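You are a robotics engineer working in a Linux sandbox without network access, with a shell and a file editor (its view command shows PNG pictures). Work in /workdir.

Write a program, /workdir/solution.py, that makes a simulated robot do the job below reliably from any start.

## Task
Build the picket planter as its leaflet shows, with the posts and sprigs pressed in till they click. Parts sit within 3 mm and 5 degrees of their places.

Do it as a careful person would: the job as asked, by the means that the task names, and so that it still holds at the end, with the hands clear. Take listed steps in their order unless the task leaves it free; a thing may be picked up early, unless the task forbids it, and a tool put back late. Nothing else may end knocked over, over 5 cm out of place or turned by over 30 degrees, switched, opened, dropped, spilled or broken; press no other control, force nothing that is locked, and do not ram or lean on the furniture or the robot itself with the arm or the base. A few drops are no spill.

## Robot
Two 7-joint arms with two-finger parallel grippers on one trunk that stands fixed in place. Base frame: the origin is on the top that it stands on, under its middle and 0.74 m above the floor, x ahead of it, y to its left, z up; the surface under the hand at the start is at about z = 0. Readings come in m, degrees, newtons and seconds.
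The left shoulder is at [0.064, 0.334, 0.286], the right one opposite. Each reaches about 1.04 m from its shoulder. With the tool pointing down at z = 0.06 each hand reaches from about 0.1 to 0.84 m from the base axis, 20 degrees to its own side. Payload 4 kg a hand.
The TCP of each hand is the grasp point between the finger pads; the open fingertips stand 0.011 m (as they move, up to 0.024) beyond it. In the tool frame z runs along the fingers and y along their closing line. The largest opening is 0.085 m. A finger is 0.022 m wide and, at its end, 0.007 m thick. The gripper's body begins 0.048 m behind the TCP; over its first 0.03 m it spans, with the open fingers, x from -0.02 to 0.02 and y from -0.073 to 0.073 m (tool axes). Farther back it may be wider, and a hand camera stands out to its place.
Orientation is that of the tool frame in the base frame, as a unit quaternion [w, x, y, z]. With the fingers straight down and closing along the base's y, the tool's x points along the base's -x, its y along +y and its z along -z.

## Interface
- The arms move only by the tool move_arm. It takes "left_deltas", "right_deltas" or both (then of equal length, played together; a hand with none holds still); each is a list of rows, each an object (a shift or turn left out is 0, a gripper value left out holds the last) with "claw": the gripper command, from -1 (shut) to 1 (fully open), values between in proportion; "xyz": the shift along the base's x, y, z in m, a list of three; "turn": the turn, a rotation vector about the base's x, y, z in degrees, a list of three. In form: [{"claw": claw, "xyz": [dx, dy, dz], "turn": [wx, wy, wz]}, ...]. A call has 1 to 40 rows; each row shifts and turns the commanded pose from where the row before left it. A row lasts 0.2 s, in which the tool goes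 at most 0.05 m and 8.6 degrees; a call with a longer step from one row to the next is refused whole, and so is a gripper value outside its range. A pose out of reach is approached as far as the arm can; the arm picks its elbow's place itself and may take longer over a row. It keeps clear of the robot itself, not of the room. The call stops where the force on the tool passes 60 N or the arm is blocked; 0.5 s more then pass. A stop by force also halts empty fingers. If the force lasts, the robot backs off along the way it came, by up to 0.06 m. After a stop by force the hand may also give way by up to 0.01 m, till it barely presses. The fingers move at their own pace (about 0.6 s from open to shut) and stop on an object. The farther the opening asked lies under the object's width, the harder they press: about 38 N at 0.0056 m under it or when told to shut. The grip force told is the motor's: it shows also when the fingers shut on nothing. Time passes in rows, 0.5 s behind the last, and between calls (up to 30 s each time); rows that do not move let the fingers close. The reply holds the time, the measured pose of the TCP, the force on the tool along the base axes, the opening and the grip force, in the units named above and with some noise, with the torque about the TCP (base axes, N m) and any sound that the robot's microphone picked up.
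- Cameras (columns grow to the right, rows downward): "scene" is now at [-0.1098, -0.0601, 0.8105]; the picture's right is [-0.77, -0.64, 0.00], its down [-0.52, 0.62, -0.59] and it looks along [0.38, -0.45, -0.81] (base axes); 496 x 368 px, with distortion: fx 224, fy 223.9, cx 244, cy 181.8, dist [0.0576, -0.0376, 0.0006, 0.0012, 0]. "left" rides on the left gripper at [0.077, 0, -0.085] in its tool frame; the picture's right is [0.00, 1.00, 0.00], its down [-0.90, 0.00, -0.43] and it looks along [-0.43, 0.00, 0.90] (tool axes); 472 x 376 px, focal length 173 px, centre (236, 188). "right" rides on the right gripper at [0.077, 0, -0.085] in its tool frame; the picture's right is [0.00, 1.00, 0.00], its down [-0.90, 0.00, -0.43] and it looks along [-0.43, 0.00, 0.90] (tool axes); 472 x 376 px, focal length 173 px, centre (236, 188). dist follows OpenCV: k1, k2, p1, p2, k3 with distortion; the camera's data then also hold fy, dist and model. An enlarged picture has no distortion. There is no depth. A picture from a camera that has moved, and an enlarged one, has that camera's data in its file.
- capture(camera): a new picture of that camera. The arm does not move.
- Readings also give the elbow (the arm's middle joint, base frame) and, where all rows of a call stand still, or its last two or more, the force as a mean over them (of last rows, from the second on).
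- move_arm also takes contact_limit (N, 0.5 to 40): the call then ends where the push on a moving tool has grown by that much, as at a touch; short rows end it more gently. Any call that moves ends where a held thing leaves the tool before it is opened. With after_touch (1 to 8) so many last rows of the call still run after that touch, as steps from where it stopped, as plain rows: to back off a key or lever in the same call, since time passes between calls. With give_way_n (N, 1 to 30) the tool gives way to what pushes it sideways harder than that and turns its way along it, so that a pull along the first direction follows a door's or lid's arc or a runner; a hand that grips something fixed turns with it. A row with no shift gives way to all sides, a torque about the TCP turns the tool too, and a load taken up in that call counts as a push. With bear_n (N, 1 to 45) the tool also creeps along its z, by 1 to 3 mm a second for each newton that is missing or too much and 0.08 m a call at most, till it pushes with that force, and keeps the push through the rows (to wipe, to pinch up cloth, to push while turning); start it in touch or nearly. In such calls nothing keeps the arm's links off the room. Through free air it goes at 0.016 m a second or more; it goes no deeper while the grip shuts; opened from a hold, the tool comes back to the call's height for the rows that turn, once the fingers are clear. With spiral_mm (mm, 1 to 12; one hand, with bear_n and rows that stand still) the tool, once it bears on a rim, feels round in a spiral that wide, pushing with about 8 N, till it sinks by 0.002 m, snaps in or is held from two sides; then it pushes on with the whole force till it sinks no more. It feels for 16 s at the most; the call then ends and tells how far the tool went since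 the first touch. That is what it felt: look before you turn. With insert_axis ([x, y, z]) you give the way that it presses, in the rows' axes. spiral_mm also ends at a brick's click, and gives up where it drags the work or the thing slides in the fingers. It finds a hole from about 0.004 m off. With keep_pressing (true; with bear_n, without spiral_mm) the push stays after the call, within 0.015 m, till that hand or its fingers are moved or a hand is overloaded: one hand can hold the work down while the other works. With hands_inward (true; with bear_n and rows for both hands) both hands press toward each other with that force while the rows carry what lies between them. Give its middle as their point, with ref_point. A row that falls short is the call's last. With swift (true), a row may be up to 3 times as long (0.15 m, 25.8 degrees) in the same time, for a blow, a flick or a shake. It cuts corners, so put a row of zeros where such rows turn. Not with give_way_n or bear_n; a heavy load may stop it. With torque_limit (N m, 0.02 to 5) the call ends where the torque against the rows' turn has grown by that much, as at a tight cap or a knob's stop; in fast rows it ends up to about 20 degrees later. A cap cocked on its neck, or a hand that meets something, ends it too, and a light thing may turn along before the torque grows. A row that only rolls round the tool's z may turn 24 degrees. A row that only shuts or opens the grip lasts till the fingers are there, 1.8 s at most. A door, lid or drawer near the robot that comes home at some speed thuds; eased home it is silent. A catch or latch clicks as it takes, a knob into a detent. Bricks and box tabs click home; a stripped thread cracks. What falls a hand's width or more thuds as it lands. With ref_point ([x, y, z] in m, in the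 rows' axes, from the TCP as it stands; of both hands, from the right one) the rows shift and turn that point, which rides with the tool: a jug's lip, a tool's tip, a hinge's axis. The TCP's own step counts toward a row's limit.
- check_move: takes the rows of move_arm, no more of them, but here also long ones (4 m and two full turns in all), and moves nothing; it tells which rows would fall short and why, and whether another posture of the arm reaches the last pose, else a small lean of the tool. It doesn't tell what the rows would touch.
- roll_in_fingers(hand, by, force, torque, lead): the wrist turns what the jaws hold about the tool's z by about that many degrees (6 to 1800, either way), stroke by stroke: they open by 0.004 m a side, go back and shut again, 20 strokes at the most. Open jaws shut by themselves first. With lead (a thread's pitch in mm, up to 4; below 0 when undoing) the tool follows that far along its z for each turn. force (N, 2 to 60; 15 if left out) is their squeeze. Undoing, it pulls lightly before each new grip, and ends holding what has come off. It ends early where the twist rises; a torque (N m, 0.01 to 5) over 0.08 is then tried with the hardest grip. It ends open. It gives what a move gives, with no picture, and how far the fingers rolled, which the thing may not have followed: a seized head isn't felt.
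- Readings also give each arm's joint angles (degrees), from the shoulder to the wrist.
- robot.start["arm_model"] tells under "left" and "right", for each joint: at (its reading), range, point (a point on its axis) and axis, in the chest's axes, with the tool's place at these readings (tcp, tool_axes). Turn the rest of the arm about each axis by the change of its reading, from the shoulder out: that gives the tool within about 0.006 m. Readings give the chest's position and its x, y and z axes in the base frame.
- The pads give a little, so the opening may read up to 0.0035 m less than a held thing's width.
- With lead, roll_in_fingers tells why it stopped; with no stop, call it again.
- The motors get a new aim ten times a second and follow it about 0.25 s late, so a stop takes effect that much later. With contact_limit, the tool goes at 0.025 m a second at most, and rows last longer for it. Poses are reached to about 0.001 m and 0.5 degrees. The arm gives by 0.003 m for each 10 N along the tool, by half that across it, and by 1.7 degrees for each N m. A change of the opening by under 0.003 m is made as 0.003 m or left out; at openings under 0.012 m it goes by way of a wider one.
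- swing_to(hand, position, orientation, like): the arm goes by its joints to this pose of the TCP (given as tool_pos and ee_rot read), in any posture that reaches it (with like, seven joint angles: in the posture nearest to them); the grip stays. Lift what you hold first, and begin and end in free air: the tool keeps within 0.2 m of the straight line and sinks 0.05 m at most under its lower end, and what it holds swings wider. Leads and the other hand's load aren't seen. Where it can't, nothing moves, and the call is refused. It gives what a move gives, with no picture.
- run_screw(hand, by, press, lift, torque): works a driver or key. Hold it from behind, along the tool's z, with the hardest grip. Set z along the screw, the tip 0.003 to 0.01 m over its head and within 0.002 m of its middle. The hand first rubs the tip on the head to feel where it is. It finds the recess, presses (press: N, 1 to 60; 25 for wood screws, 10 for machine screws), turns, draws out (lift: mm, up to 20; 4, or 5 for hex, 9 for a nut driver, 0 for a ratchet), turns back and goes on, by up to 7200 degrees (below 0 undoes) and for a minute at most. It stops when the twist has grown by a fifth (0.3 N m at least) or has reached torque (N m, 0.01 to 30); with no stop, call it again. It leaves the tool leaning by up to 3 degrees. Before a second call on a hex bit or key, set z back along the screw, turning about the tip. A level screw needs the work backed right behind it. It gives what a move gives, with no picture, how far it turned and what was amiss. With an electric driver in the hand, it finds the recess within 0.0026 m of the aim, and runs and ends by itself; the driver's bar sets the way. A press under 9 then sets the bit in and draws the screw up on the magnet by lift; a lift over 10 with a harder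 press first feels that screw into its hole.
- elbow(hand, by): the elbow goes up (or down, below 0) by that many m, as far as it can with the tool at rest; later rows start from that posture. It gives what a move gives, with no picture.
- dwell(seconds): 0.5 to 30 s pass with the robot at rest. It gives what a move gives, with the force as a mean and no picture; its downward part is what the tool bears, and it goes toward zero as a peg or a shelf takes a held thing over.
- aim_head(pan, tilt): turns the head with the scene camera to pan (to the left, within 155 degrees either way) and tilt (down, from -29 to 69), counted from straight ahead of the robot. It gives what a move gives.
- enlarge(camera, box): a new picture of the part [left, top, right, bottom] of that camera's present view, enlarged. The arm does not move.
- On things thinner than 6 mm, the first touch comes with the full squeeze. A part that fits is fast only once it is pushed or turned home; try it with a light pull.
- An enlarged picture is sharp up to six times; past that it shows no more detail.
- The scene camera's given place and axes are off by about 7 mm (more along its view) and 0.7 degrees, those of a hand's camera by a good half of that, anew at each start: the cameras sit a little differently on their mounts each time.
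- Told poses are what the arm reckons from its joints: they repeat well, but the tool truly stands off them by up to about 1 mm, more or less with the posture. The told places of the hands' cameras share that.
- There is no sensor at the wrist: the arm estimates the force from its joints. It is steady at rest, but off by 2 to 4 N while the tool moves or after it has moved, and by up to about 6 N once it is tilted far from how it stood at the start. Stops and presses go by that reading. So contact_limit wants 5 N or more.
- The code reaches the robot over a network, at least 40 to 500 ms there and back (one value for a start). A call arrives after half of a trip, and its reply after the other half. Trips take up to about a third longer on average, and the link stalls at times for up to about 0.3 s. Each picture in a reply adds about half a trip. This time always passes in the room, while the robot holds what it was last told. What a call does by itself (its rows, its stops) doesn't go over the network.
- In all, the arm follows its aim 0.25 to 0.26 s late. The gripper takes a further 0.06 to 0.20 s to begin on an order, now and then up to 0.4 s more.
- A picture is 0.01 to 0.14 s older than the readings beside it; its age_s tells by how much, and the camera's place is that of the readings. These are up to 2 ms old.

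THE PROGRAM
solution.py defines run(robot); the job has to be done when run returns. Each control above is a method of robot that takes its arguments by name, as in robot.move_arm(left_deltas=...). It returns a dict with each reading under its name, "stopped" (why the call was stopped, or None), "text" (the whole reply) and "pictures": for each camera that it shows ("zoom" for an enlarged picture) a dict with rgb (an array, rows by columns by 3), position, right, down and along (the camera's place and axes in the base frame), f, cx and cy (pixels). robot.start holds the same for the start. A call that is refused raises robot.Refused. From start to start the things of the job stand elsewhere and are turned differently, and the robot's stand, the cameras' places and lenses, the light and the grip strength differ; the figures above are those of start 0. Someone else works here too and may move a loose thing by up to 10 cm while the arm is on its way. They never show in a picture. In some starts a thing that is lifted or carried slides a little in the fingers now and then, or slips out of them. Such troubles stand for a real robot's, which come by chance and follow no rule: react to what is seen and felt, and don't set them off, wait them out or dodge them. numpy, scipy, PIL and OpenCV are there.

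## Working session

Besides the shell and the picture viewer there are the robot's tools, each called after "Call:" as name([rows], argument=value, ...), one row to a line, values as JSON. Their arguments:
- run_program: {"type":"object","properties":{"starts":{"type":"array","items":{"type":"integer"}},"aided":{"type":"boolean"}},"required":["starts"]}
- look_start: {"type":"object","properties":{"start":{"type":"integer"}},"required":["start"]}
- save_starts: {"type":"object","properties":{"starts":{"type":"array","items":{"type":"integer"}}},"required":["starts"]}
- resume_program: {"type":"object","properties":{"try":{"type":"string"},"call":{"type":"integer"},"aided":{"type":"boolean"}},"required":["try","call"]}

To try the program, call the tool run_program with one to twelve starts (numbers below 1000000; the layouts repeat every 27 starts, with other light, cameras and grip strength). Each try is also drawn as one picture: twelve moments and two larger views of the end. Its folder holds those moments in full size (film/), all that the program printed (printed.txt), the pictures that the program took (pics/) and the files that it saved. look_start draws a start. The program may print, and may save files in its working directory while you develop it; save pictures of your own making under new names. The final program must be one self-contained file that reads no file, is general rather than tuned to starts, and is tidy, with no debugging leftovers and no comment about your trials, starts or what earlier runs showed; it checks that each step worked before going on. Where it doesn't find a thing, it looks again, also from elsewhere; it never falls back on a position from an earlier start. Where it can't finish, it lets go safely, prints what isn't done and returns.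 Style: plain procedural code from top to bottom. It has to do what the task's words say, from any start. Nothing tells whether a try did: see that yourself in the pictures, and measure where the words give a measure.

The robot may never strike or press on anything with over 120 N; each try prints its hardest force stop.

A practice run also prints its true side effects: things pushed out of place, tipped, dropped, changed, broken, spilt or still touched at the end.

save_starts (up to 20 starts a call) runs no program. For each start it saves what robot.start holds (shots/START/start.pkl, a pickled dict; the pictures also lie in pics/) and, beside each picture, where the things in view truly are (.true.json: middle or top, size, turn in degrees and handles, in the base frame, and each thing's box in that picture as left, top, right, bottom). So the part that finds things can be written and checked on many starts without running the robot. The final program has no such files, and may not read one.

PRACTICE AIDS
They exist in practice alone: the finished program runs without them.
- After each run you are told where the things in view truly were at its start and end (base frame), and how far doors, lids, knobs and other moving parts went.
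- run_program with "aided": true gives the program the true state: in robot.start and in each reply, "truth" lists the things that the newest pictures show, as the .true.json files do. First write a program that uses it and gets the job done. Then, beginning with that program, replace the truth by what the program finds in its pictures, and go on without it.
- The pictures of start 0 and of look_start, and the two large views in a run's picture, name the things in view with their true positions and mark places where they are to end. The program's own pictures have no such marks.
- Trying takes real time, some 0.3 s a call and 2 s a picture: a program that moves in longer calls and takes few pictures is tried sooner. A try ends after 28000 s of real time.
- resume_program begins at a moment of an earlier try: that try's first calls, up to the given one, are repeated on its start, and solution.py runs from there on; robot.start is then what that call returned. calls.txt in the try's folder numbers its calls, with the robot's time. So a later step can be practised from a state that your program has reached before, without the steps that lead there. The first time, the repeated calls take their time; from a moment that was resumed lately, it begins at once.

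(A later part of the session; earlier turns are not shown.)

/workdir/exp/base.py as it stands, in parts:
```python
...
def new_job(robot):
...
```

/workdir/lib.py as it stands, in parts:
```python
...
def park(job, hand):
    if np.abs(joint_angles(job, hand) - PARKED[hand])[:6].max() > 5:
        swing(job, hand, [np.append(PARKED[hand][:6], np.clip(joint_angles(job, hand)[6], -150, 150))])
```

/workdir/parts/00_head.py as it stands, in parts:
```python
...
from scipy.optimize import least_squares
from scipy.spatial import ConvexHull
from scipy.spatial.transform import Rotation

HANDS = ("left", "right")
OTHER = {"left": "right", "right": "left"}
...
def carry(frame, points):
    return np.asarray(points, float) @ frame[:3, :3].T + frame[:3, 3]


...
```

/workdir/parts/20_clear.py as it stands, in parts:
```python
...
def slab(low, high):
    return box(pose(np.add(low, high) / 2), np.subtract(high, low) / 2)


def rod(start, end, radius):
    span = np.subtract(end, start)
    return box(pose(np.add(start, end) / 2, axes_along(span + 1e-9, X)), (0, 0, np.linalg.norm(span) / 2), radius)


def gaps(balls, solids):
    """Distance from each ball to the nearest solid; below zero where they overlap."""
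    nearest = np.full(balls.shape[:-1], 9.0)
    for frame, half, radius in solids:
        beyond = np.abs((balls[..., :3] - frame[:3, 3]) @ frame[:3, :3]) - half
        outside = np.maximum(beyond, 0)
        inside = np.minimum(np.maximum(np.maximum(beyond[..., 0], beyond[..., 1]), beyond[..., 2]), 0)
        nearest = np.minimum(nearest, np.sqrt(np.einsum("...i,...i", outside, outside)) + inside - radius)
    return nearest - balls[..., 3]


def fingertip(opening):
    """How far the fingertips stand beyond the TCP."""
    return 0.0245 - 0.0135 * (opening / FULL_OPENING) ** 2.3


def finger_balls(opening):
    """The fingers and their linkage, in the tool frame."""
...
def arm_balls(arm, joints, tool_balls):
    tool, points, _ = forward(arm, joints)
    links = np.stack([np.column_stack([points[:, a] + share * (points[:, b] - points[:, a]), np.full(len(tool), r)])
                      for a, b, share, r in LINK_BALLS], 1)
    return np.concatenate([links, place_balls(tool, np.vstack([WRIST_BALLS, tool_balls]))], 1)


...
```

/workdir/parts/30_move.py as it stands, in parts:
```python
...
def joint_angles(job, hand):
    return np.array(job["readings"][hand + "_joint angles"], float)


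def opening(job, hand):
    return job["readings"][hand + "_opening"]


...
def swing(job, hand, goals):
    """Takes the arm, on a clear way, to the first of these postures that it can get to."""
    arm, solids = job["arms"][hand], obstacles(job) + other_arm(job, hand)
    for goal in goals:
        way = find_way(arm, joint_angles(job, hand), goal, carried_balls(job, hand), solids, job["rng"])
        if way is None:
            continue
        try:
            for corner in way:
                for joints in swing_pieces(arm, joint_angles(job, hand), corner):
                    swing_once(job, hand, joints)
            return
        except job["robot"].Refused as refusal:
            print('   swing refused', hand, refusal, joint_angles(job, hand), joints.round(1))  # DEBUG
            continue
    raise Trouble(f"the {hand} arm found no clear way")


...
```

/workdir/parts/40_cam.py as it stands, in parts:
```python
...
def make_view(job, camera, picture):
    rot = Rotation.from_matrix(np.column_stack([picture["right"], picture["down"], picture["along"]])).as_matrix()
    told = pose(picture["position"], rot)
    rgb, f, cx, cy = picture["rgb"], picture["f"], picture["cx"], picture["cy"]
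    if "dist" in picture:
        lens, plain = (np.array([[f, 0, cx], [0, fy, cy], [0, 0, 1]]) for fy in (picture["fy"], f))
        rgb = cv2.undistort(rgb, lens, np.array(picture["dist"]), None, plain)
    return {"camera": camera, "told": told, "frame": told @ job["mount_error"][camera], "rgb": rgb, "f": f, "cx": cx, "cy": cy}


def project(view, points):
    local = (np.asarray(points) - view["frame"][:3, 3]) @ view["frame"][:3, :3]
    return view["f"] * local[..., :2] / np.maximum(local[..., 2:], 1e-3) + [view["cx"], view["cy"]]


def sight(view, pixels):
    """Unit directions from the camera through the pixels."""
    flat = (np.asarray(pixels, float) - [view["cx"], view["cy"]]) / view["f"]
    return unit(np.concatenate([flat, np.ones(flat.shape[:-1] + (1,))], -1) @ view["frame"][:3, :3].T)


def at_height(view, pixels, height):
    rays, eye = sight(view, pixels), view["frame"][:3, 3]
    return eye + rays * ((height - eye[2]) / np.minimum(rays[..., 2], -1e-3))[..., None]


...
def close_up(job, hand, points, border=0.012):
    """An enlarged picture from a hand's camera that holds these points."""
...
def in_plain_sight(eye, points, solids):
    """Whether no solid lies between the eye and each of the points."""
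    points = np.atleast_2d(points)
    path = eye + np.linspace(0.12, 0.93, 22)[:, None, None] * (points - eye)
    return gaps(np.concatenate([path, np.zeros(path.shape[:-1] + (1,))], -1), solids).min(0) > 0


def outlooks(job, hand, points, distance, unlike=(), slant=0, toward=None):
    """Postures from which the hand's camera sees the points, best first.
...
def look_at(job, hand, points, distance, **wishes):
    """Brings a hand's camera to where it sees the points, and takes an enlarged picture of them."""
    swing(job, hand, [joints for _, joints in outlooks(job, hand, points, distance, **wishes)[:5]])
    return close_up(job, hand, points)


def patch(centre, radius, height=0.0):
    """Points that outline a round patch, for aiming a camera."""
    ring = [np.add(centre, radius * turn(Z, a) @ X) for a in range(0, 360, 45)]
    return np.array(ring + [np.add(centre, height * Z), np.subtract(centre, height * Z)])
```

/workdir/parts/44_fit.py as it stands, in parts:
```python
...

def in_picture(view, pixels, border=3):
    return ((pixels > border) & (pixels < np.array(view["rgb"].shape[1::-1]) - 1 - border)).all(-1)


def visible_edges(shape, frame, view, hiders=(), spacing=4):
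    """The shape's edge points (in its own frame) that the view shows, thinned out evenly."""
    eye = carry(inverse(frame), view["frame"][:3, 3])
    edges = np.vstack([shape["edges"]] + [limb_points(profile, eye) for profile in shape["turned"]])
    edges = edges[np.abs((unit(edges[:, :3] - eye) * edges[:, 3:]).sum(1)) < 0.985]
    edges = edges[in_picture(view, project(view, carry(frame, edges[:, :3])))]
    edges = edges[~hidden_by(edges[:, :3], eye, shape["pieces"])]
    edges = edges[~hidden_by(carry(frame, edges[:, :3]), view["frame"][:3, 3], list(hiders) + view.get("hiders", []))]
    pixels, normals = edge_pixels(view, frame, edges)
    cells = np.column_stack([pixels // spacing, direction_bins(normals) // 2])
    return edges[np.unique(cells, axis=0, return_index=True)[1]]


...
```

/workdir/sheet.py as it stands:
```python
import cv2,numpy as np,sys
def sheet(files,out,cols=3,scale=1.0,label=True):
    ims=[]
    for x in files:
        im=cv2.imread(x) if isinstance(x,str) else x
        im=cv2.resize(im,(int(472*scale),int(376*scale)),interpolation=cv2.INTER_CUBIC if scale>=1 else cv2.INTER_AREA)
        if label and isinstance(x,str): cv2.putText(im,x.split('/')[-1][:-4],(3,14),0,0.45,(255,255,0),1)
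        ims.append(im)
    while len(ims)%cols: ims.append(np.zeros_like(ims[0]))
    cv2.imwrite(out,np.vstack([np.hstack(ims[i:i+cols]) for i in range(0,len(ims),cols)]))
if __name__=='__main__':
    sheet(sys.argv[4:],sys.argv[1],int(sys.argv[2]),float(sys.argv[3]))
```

View /workdir/v/a.png

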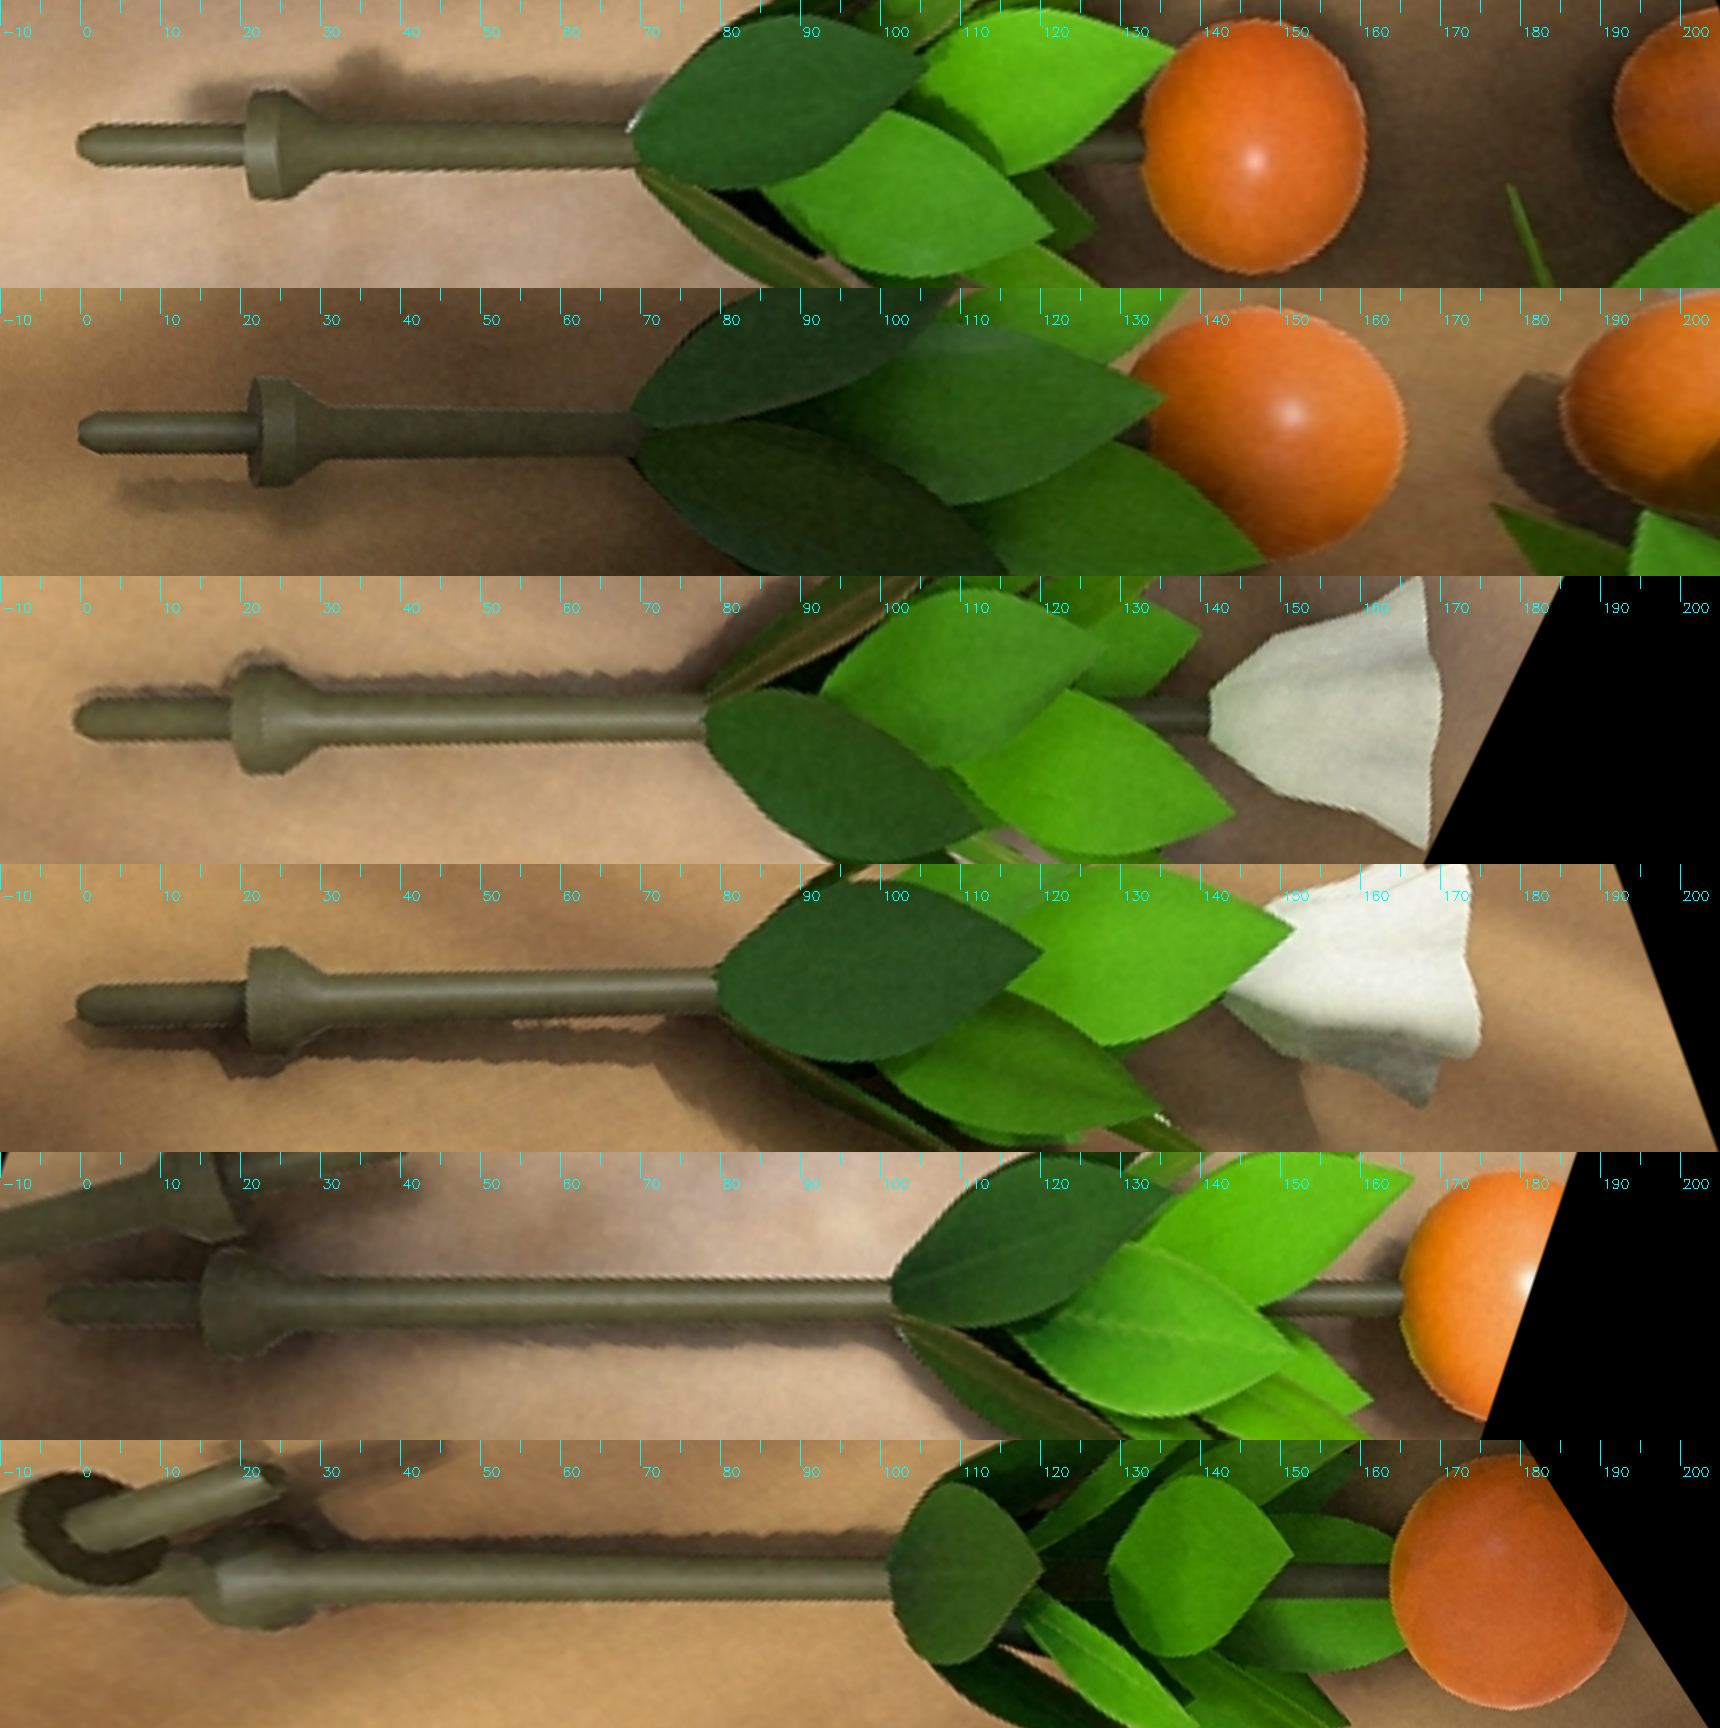

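```bash
cd /workdir && python3 - <<'EOF'
import pickle,cv2,numpy as np
from sheet import sheet
ims=[]
for s in (0,13):
    D=pickle.load(open(f'runs/011_start{s}/views.pkl','rb'))
    ims+=[v['rgb'][:,:,::-1] for v in D['survey']]
    if s==13: ims+=[v['rgb'][:,:,::-1] for v in D['left']]
    print([ (v['told'][:3,3].round(2).tolist(),round(v['f'])) for v in D['survey']])
    print([t for t in D['truth'] if 'leaflet' in t['name'] or 'holder' in t['name']])
sheet(ims,'v/a.png',4,1.0)
EOF
```

```text
[([0.43, -0.26, 0.44], 282), ([0.43, -0.59, 0.44], 282), ([0.12, -0.6, 0.44], 282), ([0.21, -0.23, 0.43], 284)]
[]
[([0.43, 0.08, 0.44], 280), ([0.43, -0.25, 0.44], 281), ([0.3, -0.29, 0.4], 297), ([0.12, 0.07, 0.44], 282)]
[]
```

View /workdir/v/a.png

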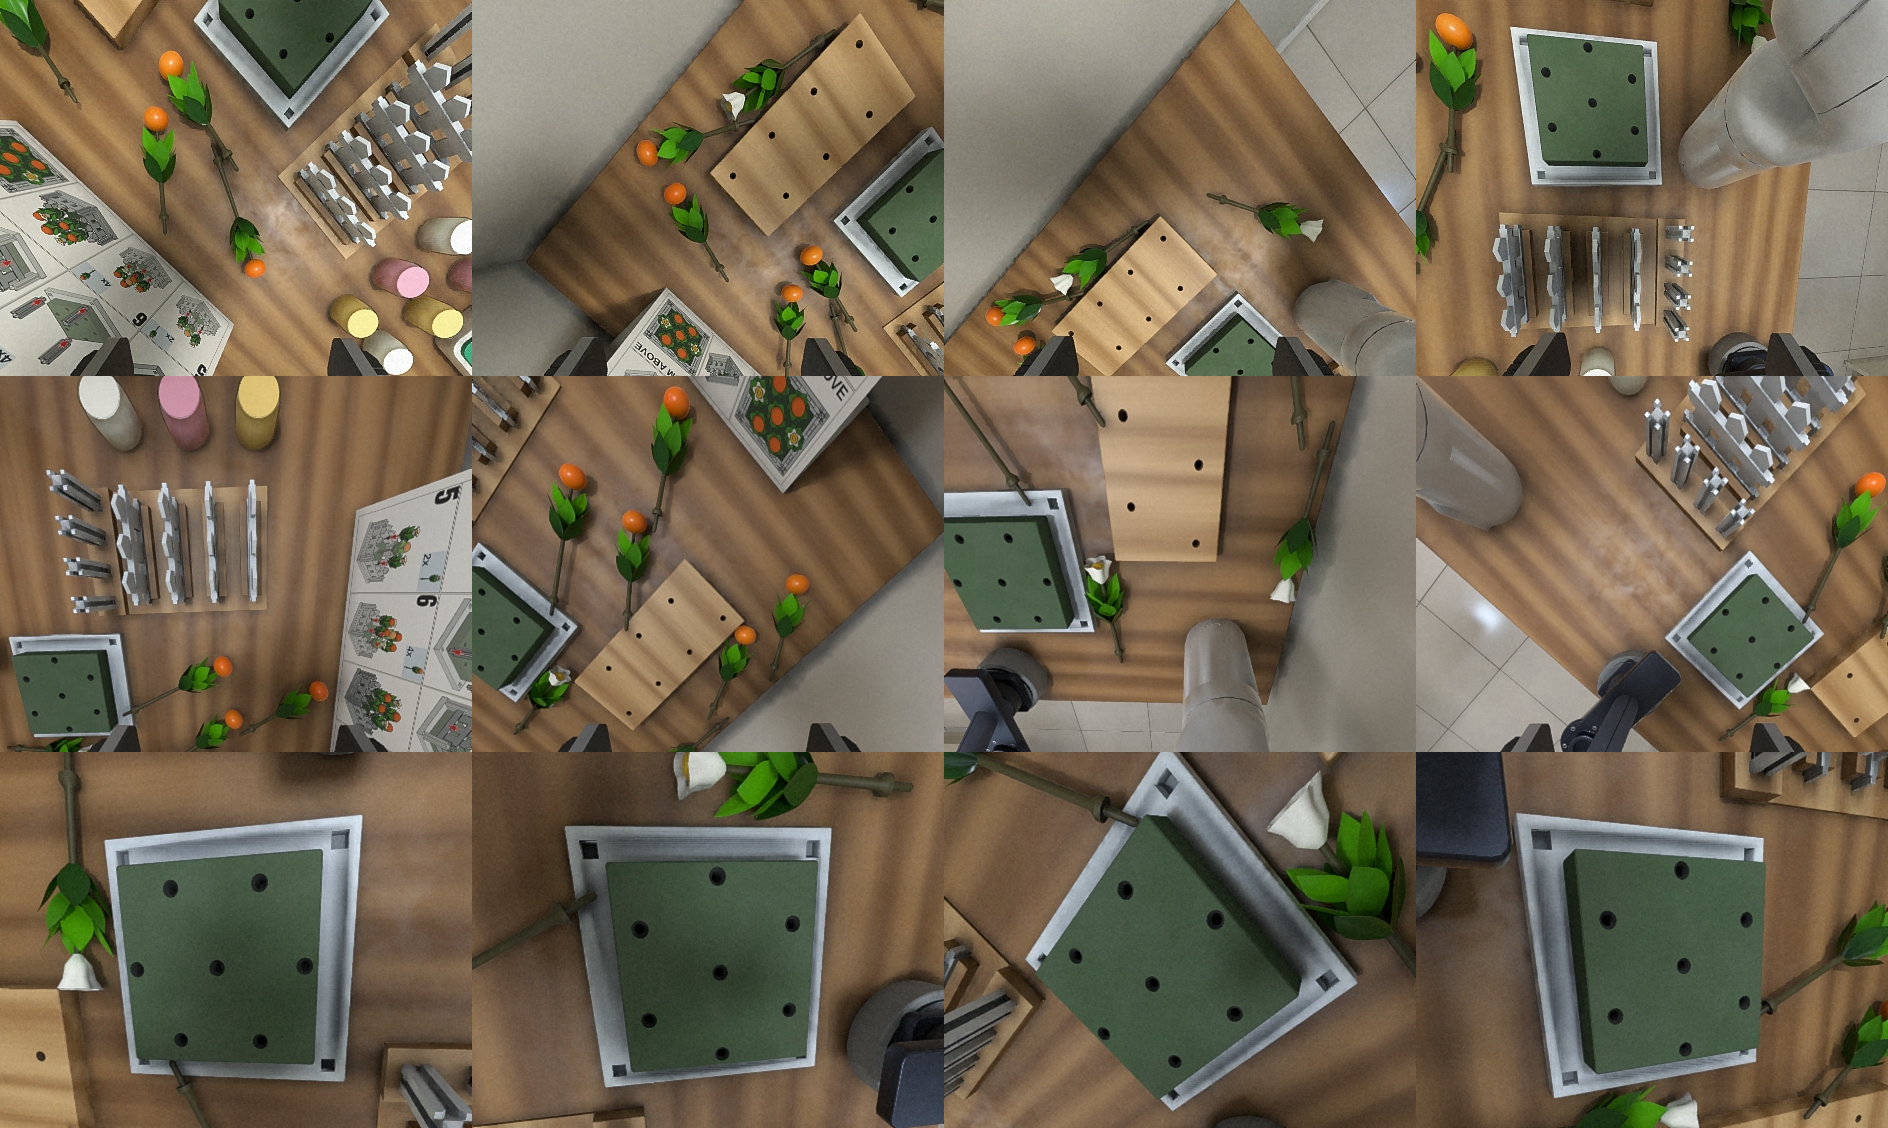

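```bash
cd /workdir && python3 - <<'EOF'
import re
s=open('parts/20_clear.py').read()
old=s[s.index('def gaps('):s.index('def fingertip')]
new='''def placed_solids(frame, solids):
    return [(frame @ own, half, radius) for own, half, radius in solids]


def gaps(balls, solids, horizon=0.05):
    """Distance from each ball to the nearest solid, up to the horizon; below zero where they overlap."""
    flat = balls.reshape(-1, 4)
    nearest = np.full(len(flat), horizon)
    if len(solids) and len(flat):
        frames, halves, radii = (np.array(values) for values in zip(*solids))
        reach = np.linalg.norm(halves, axis=1) + radii + horizon
        i, k = np.nonzero(cdist(flat[:, :3], frames[:, :3, 3]) < reach + flat[:, 3:])
        beyond = np.abs(np.einsum("ni,nij->nj", flat[i, :3] - frames[k, :3, 3], frames[k, :3, :3])) - halves[k]
        outside = np.maximum(beyond, 0)
        inside = np.minimum(np.maximum(np.maximum(beyond[:, 0], beyond[:, 1]), beyond[:, 2]), 0)
        np.minimum.at(nearest, i, np.sqrt(np.einsum("ni,ni->n", outside, outside)) + inside - radii[k] - flat[i, 3])
    return nearest.reshape(balls.shape[:-1])


def ball_row(start, end, radius, count):
    return np.column_stack([np.linspace(start, end, count), np.full(count, radius)])


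'''
s=s.replace(old,new); open('parts/20_clear.py','w').write(s)
s=open('parts/00_head.py').read()
s=s.replace('from scipy.spatial import ConvexHull\n','from scipy.spatial import ConvexHull\nfrom scipy.spatial.distance import cdist\n'); open('parts/00_head.py','w').write(s)

s=open('parts/40_cam.py').read()
s=s.replace('''    return {"camera": camera, "told": told, "frame": told @ job["mount_error"][camera], "rgb": rgb, "f": f, "cx": cx, "cy": cy}
''','''    view = {"camera": camera, "told": told, "frame": told @ job["mount_error"][camera], "rgb": rgb, "f": f, "cx": cx, "cy": cy}
    view["free_range"] = free_range(view, robot_balls(job))
    return view


def robot_balls(job):
    """The whole robot, for what it hides."""
    balls = [ball_row((0, 0, 0.06), (-0.14, 0, 0.78), 0.026, 30), ball_row((-0.06, 0, 0.035), (0.065, 0, 0.035), 0.04, 6)]
    for hand, arm in job["arms"].items():
        foot = arm["points"][0] * [1, 1, 0]
        balls += [ball_row(foot, foot + arm["points"][1, 2] * Z, 0.05, 12),
                  arm_balls(arm, joint_angles(job, hand)[None], finger_balls(opening(job, hand)) + [0, 0, 0, 0.001])[0]]
    return np.vstack(balls)


def free_range(view, balls):
    """For every fourth pixel, how far the camera sees before one of the balls is in the way."""
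    height, width = view["rgb"].shape[:2]
    rays = sight(view, np.dstack(np.meshgrid(np.arange(0, width, 4), np.arange(0, height, 4))) + 1.5)
    centres = balls[:, :3] - view["frame"][:3, 3]
    along = rays @ centres.T
    chord = balls[:, 3] ** 2 - (centres ** 2).sum(1) + along ** 2
    entry = along - np.sqrt(np.maximum(chord, 0))
    return np.where((chord > 0) & (entry > 0.012), entry, 9).min(-1).astype(np.float32)
''')
s=s.replace('''def at_height(''','''def in_picture(view, pixels, border=3):
    height, width = view["rgb"].shape[:2]
    return (np.abs(pixels[..., 0] - width / 2) < width / 2 - border - 1) & (np.abs(pixels[..., 1] - height / 2) < height / 2 - border - 1)


def lookup(view, points):
    """The rows and columns of the points in a view, and which of them are in the picture and not behind the robot."""
    pixels = project(view, points)
    inside = in_picture(view, pixels, 1)
    columns, rows = np.moveaxis(np.where(inside[..., None], pixels + 0.5, 0).astype(int), -1, 0)
    away = points - view["frame"][:3, 3]
    return rows, columns, inside & (np.einsum("...i,...i", away, away) < view["free_range"][rows // 4, columns // 4] ** 2)


def at_height(''')
s=s.replace("gaps(np.concatenate([path, np.zeros(path.shape[:-1] + (1,))], -1), solids).min(0) > 0","gaps(np.concatenate([path, np.zeros(path.shape[:-1] + (1,))], -1), solids, 0.001).min(0) > 0")
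open('parts/40_cam.py','w').write(s)
s=open('parts/44_fit.py').read()
old=s[s.index('def in_picture'):s.index('def visible_edges')]
s=s.replace(old,'')
s=s.replace("edges = edges[in_picture(view, project(view, carry(frame, edges[:, :3])))]","edges = edges[lookup(view, carry(frame, edges[:, :3]))[2]]")
open('parts/44_fit.py','w').write(s)
s=open('parts/30_move.py').read()
s=re.sub(r".*# DEBUG\n","",s).replace('except job["robot"].Refused as refusal:','except job["robot"].Refused:')
open('parts/30_move.py','w').write(s)
EOF
cat > exp/e6.py <<'EOF'

import time
def run(robot):
    job=new_job(robot); D={'truth':{},'edge':job['edge'],'survey':[],'left':[],'right':[]}
    def note(tr):
        for t in tr: D['truth'][(t['name'],tuple(t['centre']))]=t
    note(robot.start['truth'])
    raw=robot.enlarge
    class R:
        def __getattr__(s,k):
            if k=='enlarge':
                def f(**a):
                    r=raw(**a); note(r.get('truth',[])); return r
                return f
            return getattr(robot,k)
    job['robot']=R()
    D['start']=[make_view(job,c,robot.start['pictures'][c]) for c in ('scene','left','right')]
    e=job['edge']
    job['solids'][1]=slab((-0.1,-2,0),(2,2,0.22))
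    park(job,'left')
    h='right'
    for c in [(0.45,e+0.54),(0.47,e+0.18),(0.28,e+0.12),(0.08,e+0.14),(0.1,e+0.5),(0.28,e+0.4)]:
        o=outlooks(job,h,patch([*c,0.02],0.17),0.42)
        swing(job,h,[q for _,q in o[:5]])
        D['survey'].append(close_up(job,h,patch([*c,0.02],0.23)))
    T=list(D['truth'].values())
    base=[t for t in T if t['name']=='planter base'][0]
    job['twist_wish']=0.5
    job['solids'][1]=slab((-0.1,-2,0),(2,2,0.12))
    job['solids'].append(slab((-0.1,e+0.75,0),(2,2,0.22)))
    for t in T:
        if 'sprig' in t['name'] and t['tilt']<30 and 'holder' not in t['name']: job['solids'].append(rod([*t['centre'][:2],0],[*t['centre'][:2],0.19],0.03))
    for h in ('right','left'):
        park(job,OTHER[h])
        for k in range(3):
            D[h].append(look_at(job,h,patch([*base['centre'][:2],0.04],0.105),0.27,unlike=D[h],slant=15))
    D['truth']=list(D['truth'].values())
    pickle.dump(D,open('views.pkl','wb'))
EOF
./build.sh exp/base.py exp/e6.py
```

```text
(no output)
```

Call:
run_program(starts=[0,1,2,3], aided=true)

```text
start 0: the program ran to its end; ended at 58 s after 27 calls; force stops 0; side effects: none; picture: runs/013_start0/film.png
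truly, at the start (base frame, m): planter base middle [0.22, -0.368, 0.026], turned -88.0 degrees; fence panel middle [0.177, -0.16, 0.053], turned -92.0 degrees; fence panel middle [0.227, -0.162, 0.053], turned -92.0 degrees; fence panel middle [0.277, -0.163, 0.053], turned -92.0 degrees; fence panel middle [0.327, -0.165, 0.053], turned -92.0 degrees; corner post middle [0.124, -0.095, 0.058], turned -92.0 degrees; corner post middle [0.122, -0.137, 0.058], turned -92.0 degrees; corner post middle [0.121, -0.179, 0.058], turned -92.0 degrees; corner post middle [0.12, -0.221, 0.058], turned -92.0 degrees; tall mandarin sprig middle [0.426, -0.255, 0.017], turned 169.0 degrees; blossom sprig middle [0.24, -0.643, 0.018], turned 85.0 degrees; blossom sprig middle [0.035, -0.521, 0.018], turned -148.0 degrees; short mandarin sprig middle [0.373, -0.368, 0.025], turned -14.0 degrees; short mandarin sprig middle [0.374, -0.663, 0.025], turned 57.0 degrees; short mandarin sprig middle [0.458, -0.57, 0.025], turned -17.0 degrees; short mandarin sprig middle [0.465, -0.361, 0.025], turned -48.0 degrees
truly, at the end (base frame, m): planter base middle [0.22, -0.368, 0.026], turned -88.0 degrees; fence panel middle [0.177, -0.16, 0.053], turned -92.0 degrees; fence panel middle [0.227, -0.162, 0.053], turned -92.0 degrees; fence panel middle [0.277, -0.163, 0.053], turned -92.0 degrees; fence panel middle [0.327, -0.165, 0.053], turned -92.0 degrees; corner post middle [0.124, -0.095, 0.058], turned -92.0 degrees; corner post middle [0.122, -0.137, 0.058], turned -92.0 degrees; corner post middle [0.121, -0.179, 0.058], turned -92.0 degrees; corner post middle [0.12, -0.221, 0.058], turned -92.0 degrees; tall mandarin sprig middle [0.426, -0.255, 0.017], turned 169.0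 degrees; blossom sprig middle [0.24, -0.643, 0.018], turned 85.0 degrees; blossom sprig middle [0.035, -0.521, 0.018], turned -148.0 degrees; short mandarin sprig middle [0.373, -0.368, 0.025], turned -14.0 degrees; short mandarin sprig middle [0.374, -0.663, 0.025], turned 57.0 degrees; short mandarin sprig middle [0.458, -0.57, 0.025], turned -17.0 degrees; short mandarin sprig middle [0.465, -0.361, 0.025], turned -48.0 degrees

start 1: the program ran to its end; ended at 72 s after 30 calls; force stops 0; side effects: none; picture: runs/013_start1/film.png
truly, at the start (base frame, m): planter base middle [0.23, -0.48, 0.026], turned -90.0 degrees; fence panel middle [0.205, -0.291, 0.053], turned -85.0 degrees; fence panel middle [0.255, -0.286, 0.053], turned -85.0 degrees; fence panel middle [0.305, -0.282, 0.053], turned -85.0 degrees; fence panel middle [0.354, -0.277, 0.053], turned -85.0 degrees; corner post middle [0.145, -0.233, 0.058], turned -85.0 degrees; corner post middle [0.148, -0.275, 0.058], turned -85.0 degrees; corner post middle [0.152, -0.316, 0.058], turned -85.0 degrees; corner post middle [0.156, -0.358, 0.058], turned -85.0 degrees; tall mandarin sprig middle [0.021, -0.715, 0.017], turned -143.0 degrees; blossom sprig middle [0.475, -0.63, 0.018], turned 35.0 degrees; blossom sprig middle [0.265, -0.625, 0.089], turned 90.0 degrees; short mandarin sprig middle [0.452, -0.438, 0.025], turned -9.0 degrees; short mandarin sprig middle [0.371, -0.521, 0.023], turned -4.0 degrees; short mandarin sprig middle [0.363, -0.79, 0.025], turned -95.0 degrees; short mandarin sprig middle [-0.018, -0.504, 0.025], turned 176.0 degrees
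truly, at the end (base frame, m): planter base middle [0.23, -0.48, 0.026], turned -90.0 degrees; fence panel middle [0.205, -0.291, 0.053], turned -85.0 degrees; fence panel middle [0.255, -0.286, 0.053], turned -85.0 degrees; fence panel middle [0.305, -0.282, 0.053], turned -85.0 degrees; fence panel middle [0.354, -0.277, 0.053], turned -85.0 degrees; corner post middle [0.145, -0.233, 0.058], turned -85.0 degrees; corner post middle [0.148, -0.275, 0.058], turned -85.0 degrees; corner post middle [0.152, -0.316, 0.058], turned -85.0 degrees; corner post middle [0.156, -0.358, 0.058], turned -85.0 degrees; blossom sprig middle [0.475, -0.63, 0.018], turned 35.0 degrees; blossom sprig middle [0.265, -0.625, 0.089], turned 90.0 degrees; short mandarin sprig middle [0.452, -0.438, 0.025], turned -9.0 degrees; short mandarin sprig middle [0.371, -0.521, 0.023], turned -4.0 degrees; short mandarin sprig middle [0.363, -0.79, 0.025], turned -95.0 degrees; short mandarin sprig middle [-0.018, -0.504, 0.025], turned 176.0 degrees; fence rack middle [0.255, -0.286, 0.01], turned -85.0 degrees

start 2: the program ran to its end; ended at 65 s after 28 calls; force stops 0; side effects: none; picture: runs/013_start2/film.png
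truly, at the start (base frame, m): planter base middle [0.228, -0.511, 0.026], turned -87.0 degrees; fence panel middle [0.262, -0.3, 0.053], turned -96.0 degrees; fence panel middle [0.312, -0.305, 0.053], turned -96.0 degrees; fence panel middle [0.362, -0.31, 0.053], turned -96.0 degrees; fence panel middle [0.411, -0.316, 0.053], turned -96.0 degrees; corner post middle [0.214, -0.232, 0.058], turned -96.0 degrees; corner post middle [0.209, -0.274, 0.058], turned -96.0 degrees; corner post middle [0.205, -0.316, 0.058], turned -96.0 degrees; corner post middle [0.201, -0.357, 0.058], turned -96.0 degrees; tall mandarin sprig middle [0.416, -0.798, 0.017], turned -60.0 degrees; blossom sprig middle [0.435, -0.479, 0.018], turned 109.0 degrees; blossom sprig middle [0.157, -0.833, 0.017], turned -78.0 degrees; short mandarin sprig middle [0.128, -0.76, 0.027], turned -87.0 degrees; short mandarin sprig middle [0.302, -0.724, 0.051], turned 118.0 degrees; short mandarin sprig middle [0.57, -0.773, 0.025], turned -5.0 degrees; short mandarin sprig middle [0.152, -0.67, 0.023], turned -36.0 degrees
truly, at the end (base frame, m): planter base middle [0.228, -0.511, 0.026], turned -87.0 degrees; fence panel middle [0.262, -0.3, 0.053], turned -96.0 degrees; fence panel middle [0.312, -0.305, 0.053], turned -96.0 degrees; fence panel middle [0.362, -0.31, 0.053], turned -96.0 degrees; fence panel middle [0.411, -0.316, 0.053], turned -96.0 degrees; corner post middle [0.214, -0.232, 0.058], turned -96.0 degrees; corner post middle [0.209, -0.274, 0.058], turned -96.0 degrees; corner post middle [0.205, -0.316, 0.058], turned -96.0 degrees; corner post middle [0.201, -0.357, 0.058], turned -96.0 degrees; tall mandarin sprig middle [0.416, -0.798, 0.017], turned -60.0 degrees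; blossom sprig middle [0.435, -0.479, 0.018], turned 109.0 degrees; blossom sprig middle [0.157, -0.833, 0.017], turned -78.0 degrees; short mandarin sprig middle [0.128, -0.76, 0.027], turned -87.0 degrees; short mandarin sprig middle [0.302, -0.724, 0.051], turned 118.0 degrees; short mandarin sprig middle [0.57, -0.773, 0.025], turned -5.0 degrees; short mandarin sprig middle [0.152, -0.67, 0.023], turned -36.0 degrees

start 3: the program ran to its end; ended at 61 s after 28 calls; force stops 0; side effects: none; picture: runs/013_start3/film.png
truly, at the start (base frame, m): planter base middle [0.248, -0.341, 0.026], turned -90.0 degrees; fence panel middle [0.277, -0.132, 0.053], turned -85.0 degrees; fence panel middle [0.327, -0.127, 0.053], turned -85.0 degrees; fence panel middle [0.377, -0.123, 0.053], turned -85.0 degrees; fence panel middle [0.427, -0.119, 0.053], turned -85.0 degrees; corner post middle [0.217, -0.074, 0.058], turned -85.0 degrees; corner post middle [0.221, -0.115, 0.058], turned -85.0 degrees; corner post middle [0.224, -0.157, 0.058], turned -85.0 degrees; corner post middle [0.228, -0.199, 0.058], turned -85.0 degrees; tall mandarin sprig middle [0.452, -0.452, 0.017], turned -169.0 degrees; blossom sprig middle [0.136, -0.577, 0.018], turned 1.0 degrees; blossom sprig middle [0.463, -0.279, 0.018], turned 82.0 degrees; short mandarin sprig middle [0.5, -0.603, 0.023], turned -79.0 degrees; short mandarin sprig middle [0.127, -0.473, 0.025], turned -59.0 degrees; short mandarin sprig middle [0.232, -0.61, 0.019], turned 128.0 degrees; short mandarin sprig middle [0.379, -0.642, 0.019], turned -118.0 degrees
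truly, at the end (base frame, m): planter base middle [0.248, -0.341, 0.026], turned -90.0 degrees; fence panel middle [0.277, -0.132, 0.053], turned -85.0 degrees; fence panel middle [0.327, -0.127, 0.053], turned -85.0 degrees; fence panel middle [0.377, -0.123, 0.053], turned -85.0 degrees; fence panel middle [0.427, -0.119, 0.053], turned -85.0 degrees; corner post middle [0.217, -0.074, 0.058], turned -85.0 degrees; corner post middle [0.221, -0.115, 0.058], turned -85.0 degrees; corner post middle [0.224, -0.157, 0.058], turned -85.0 degrees; corner post middle [0.228, -0.199, 0.058], turned -85.0 degrees; tall mandarin sprig middle [0.452, -0.452, 0.017], turned -169.0 degrees; blossom sprig middle [0.136, -0.577, 0.018], turned 1.0 degrees; blossom sprig middle [0.463, -0.279, 0.018], turned 82.0 degrees; short mandarin sprig middle [0.5, -0.603, 0.023], turned -79.0 degrees; short mandarin sprig middle [0.127, -0.473, 0.025], turned -59.0 degrees; short mandarin sprig middle [0.232, -0.61, 0.019], turned 128.0 degrees; short mandarin sprig middle [0.379, -0.642, 0.019], turned -118.0 degrees
```

```bash
ls /workdir/runs
```

```text
002_start1
004_start0
005_start0
006_start0
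007_start0
008_start0
009_start0
010_start0
011_start0
011_start13
012_start0
013_start0
013_start1
013_start2
013_start3
```

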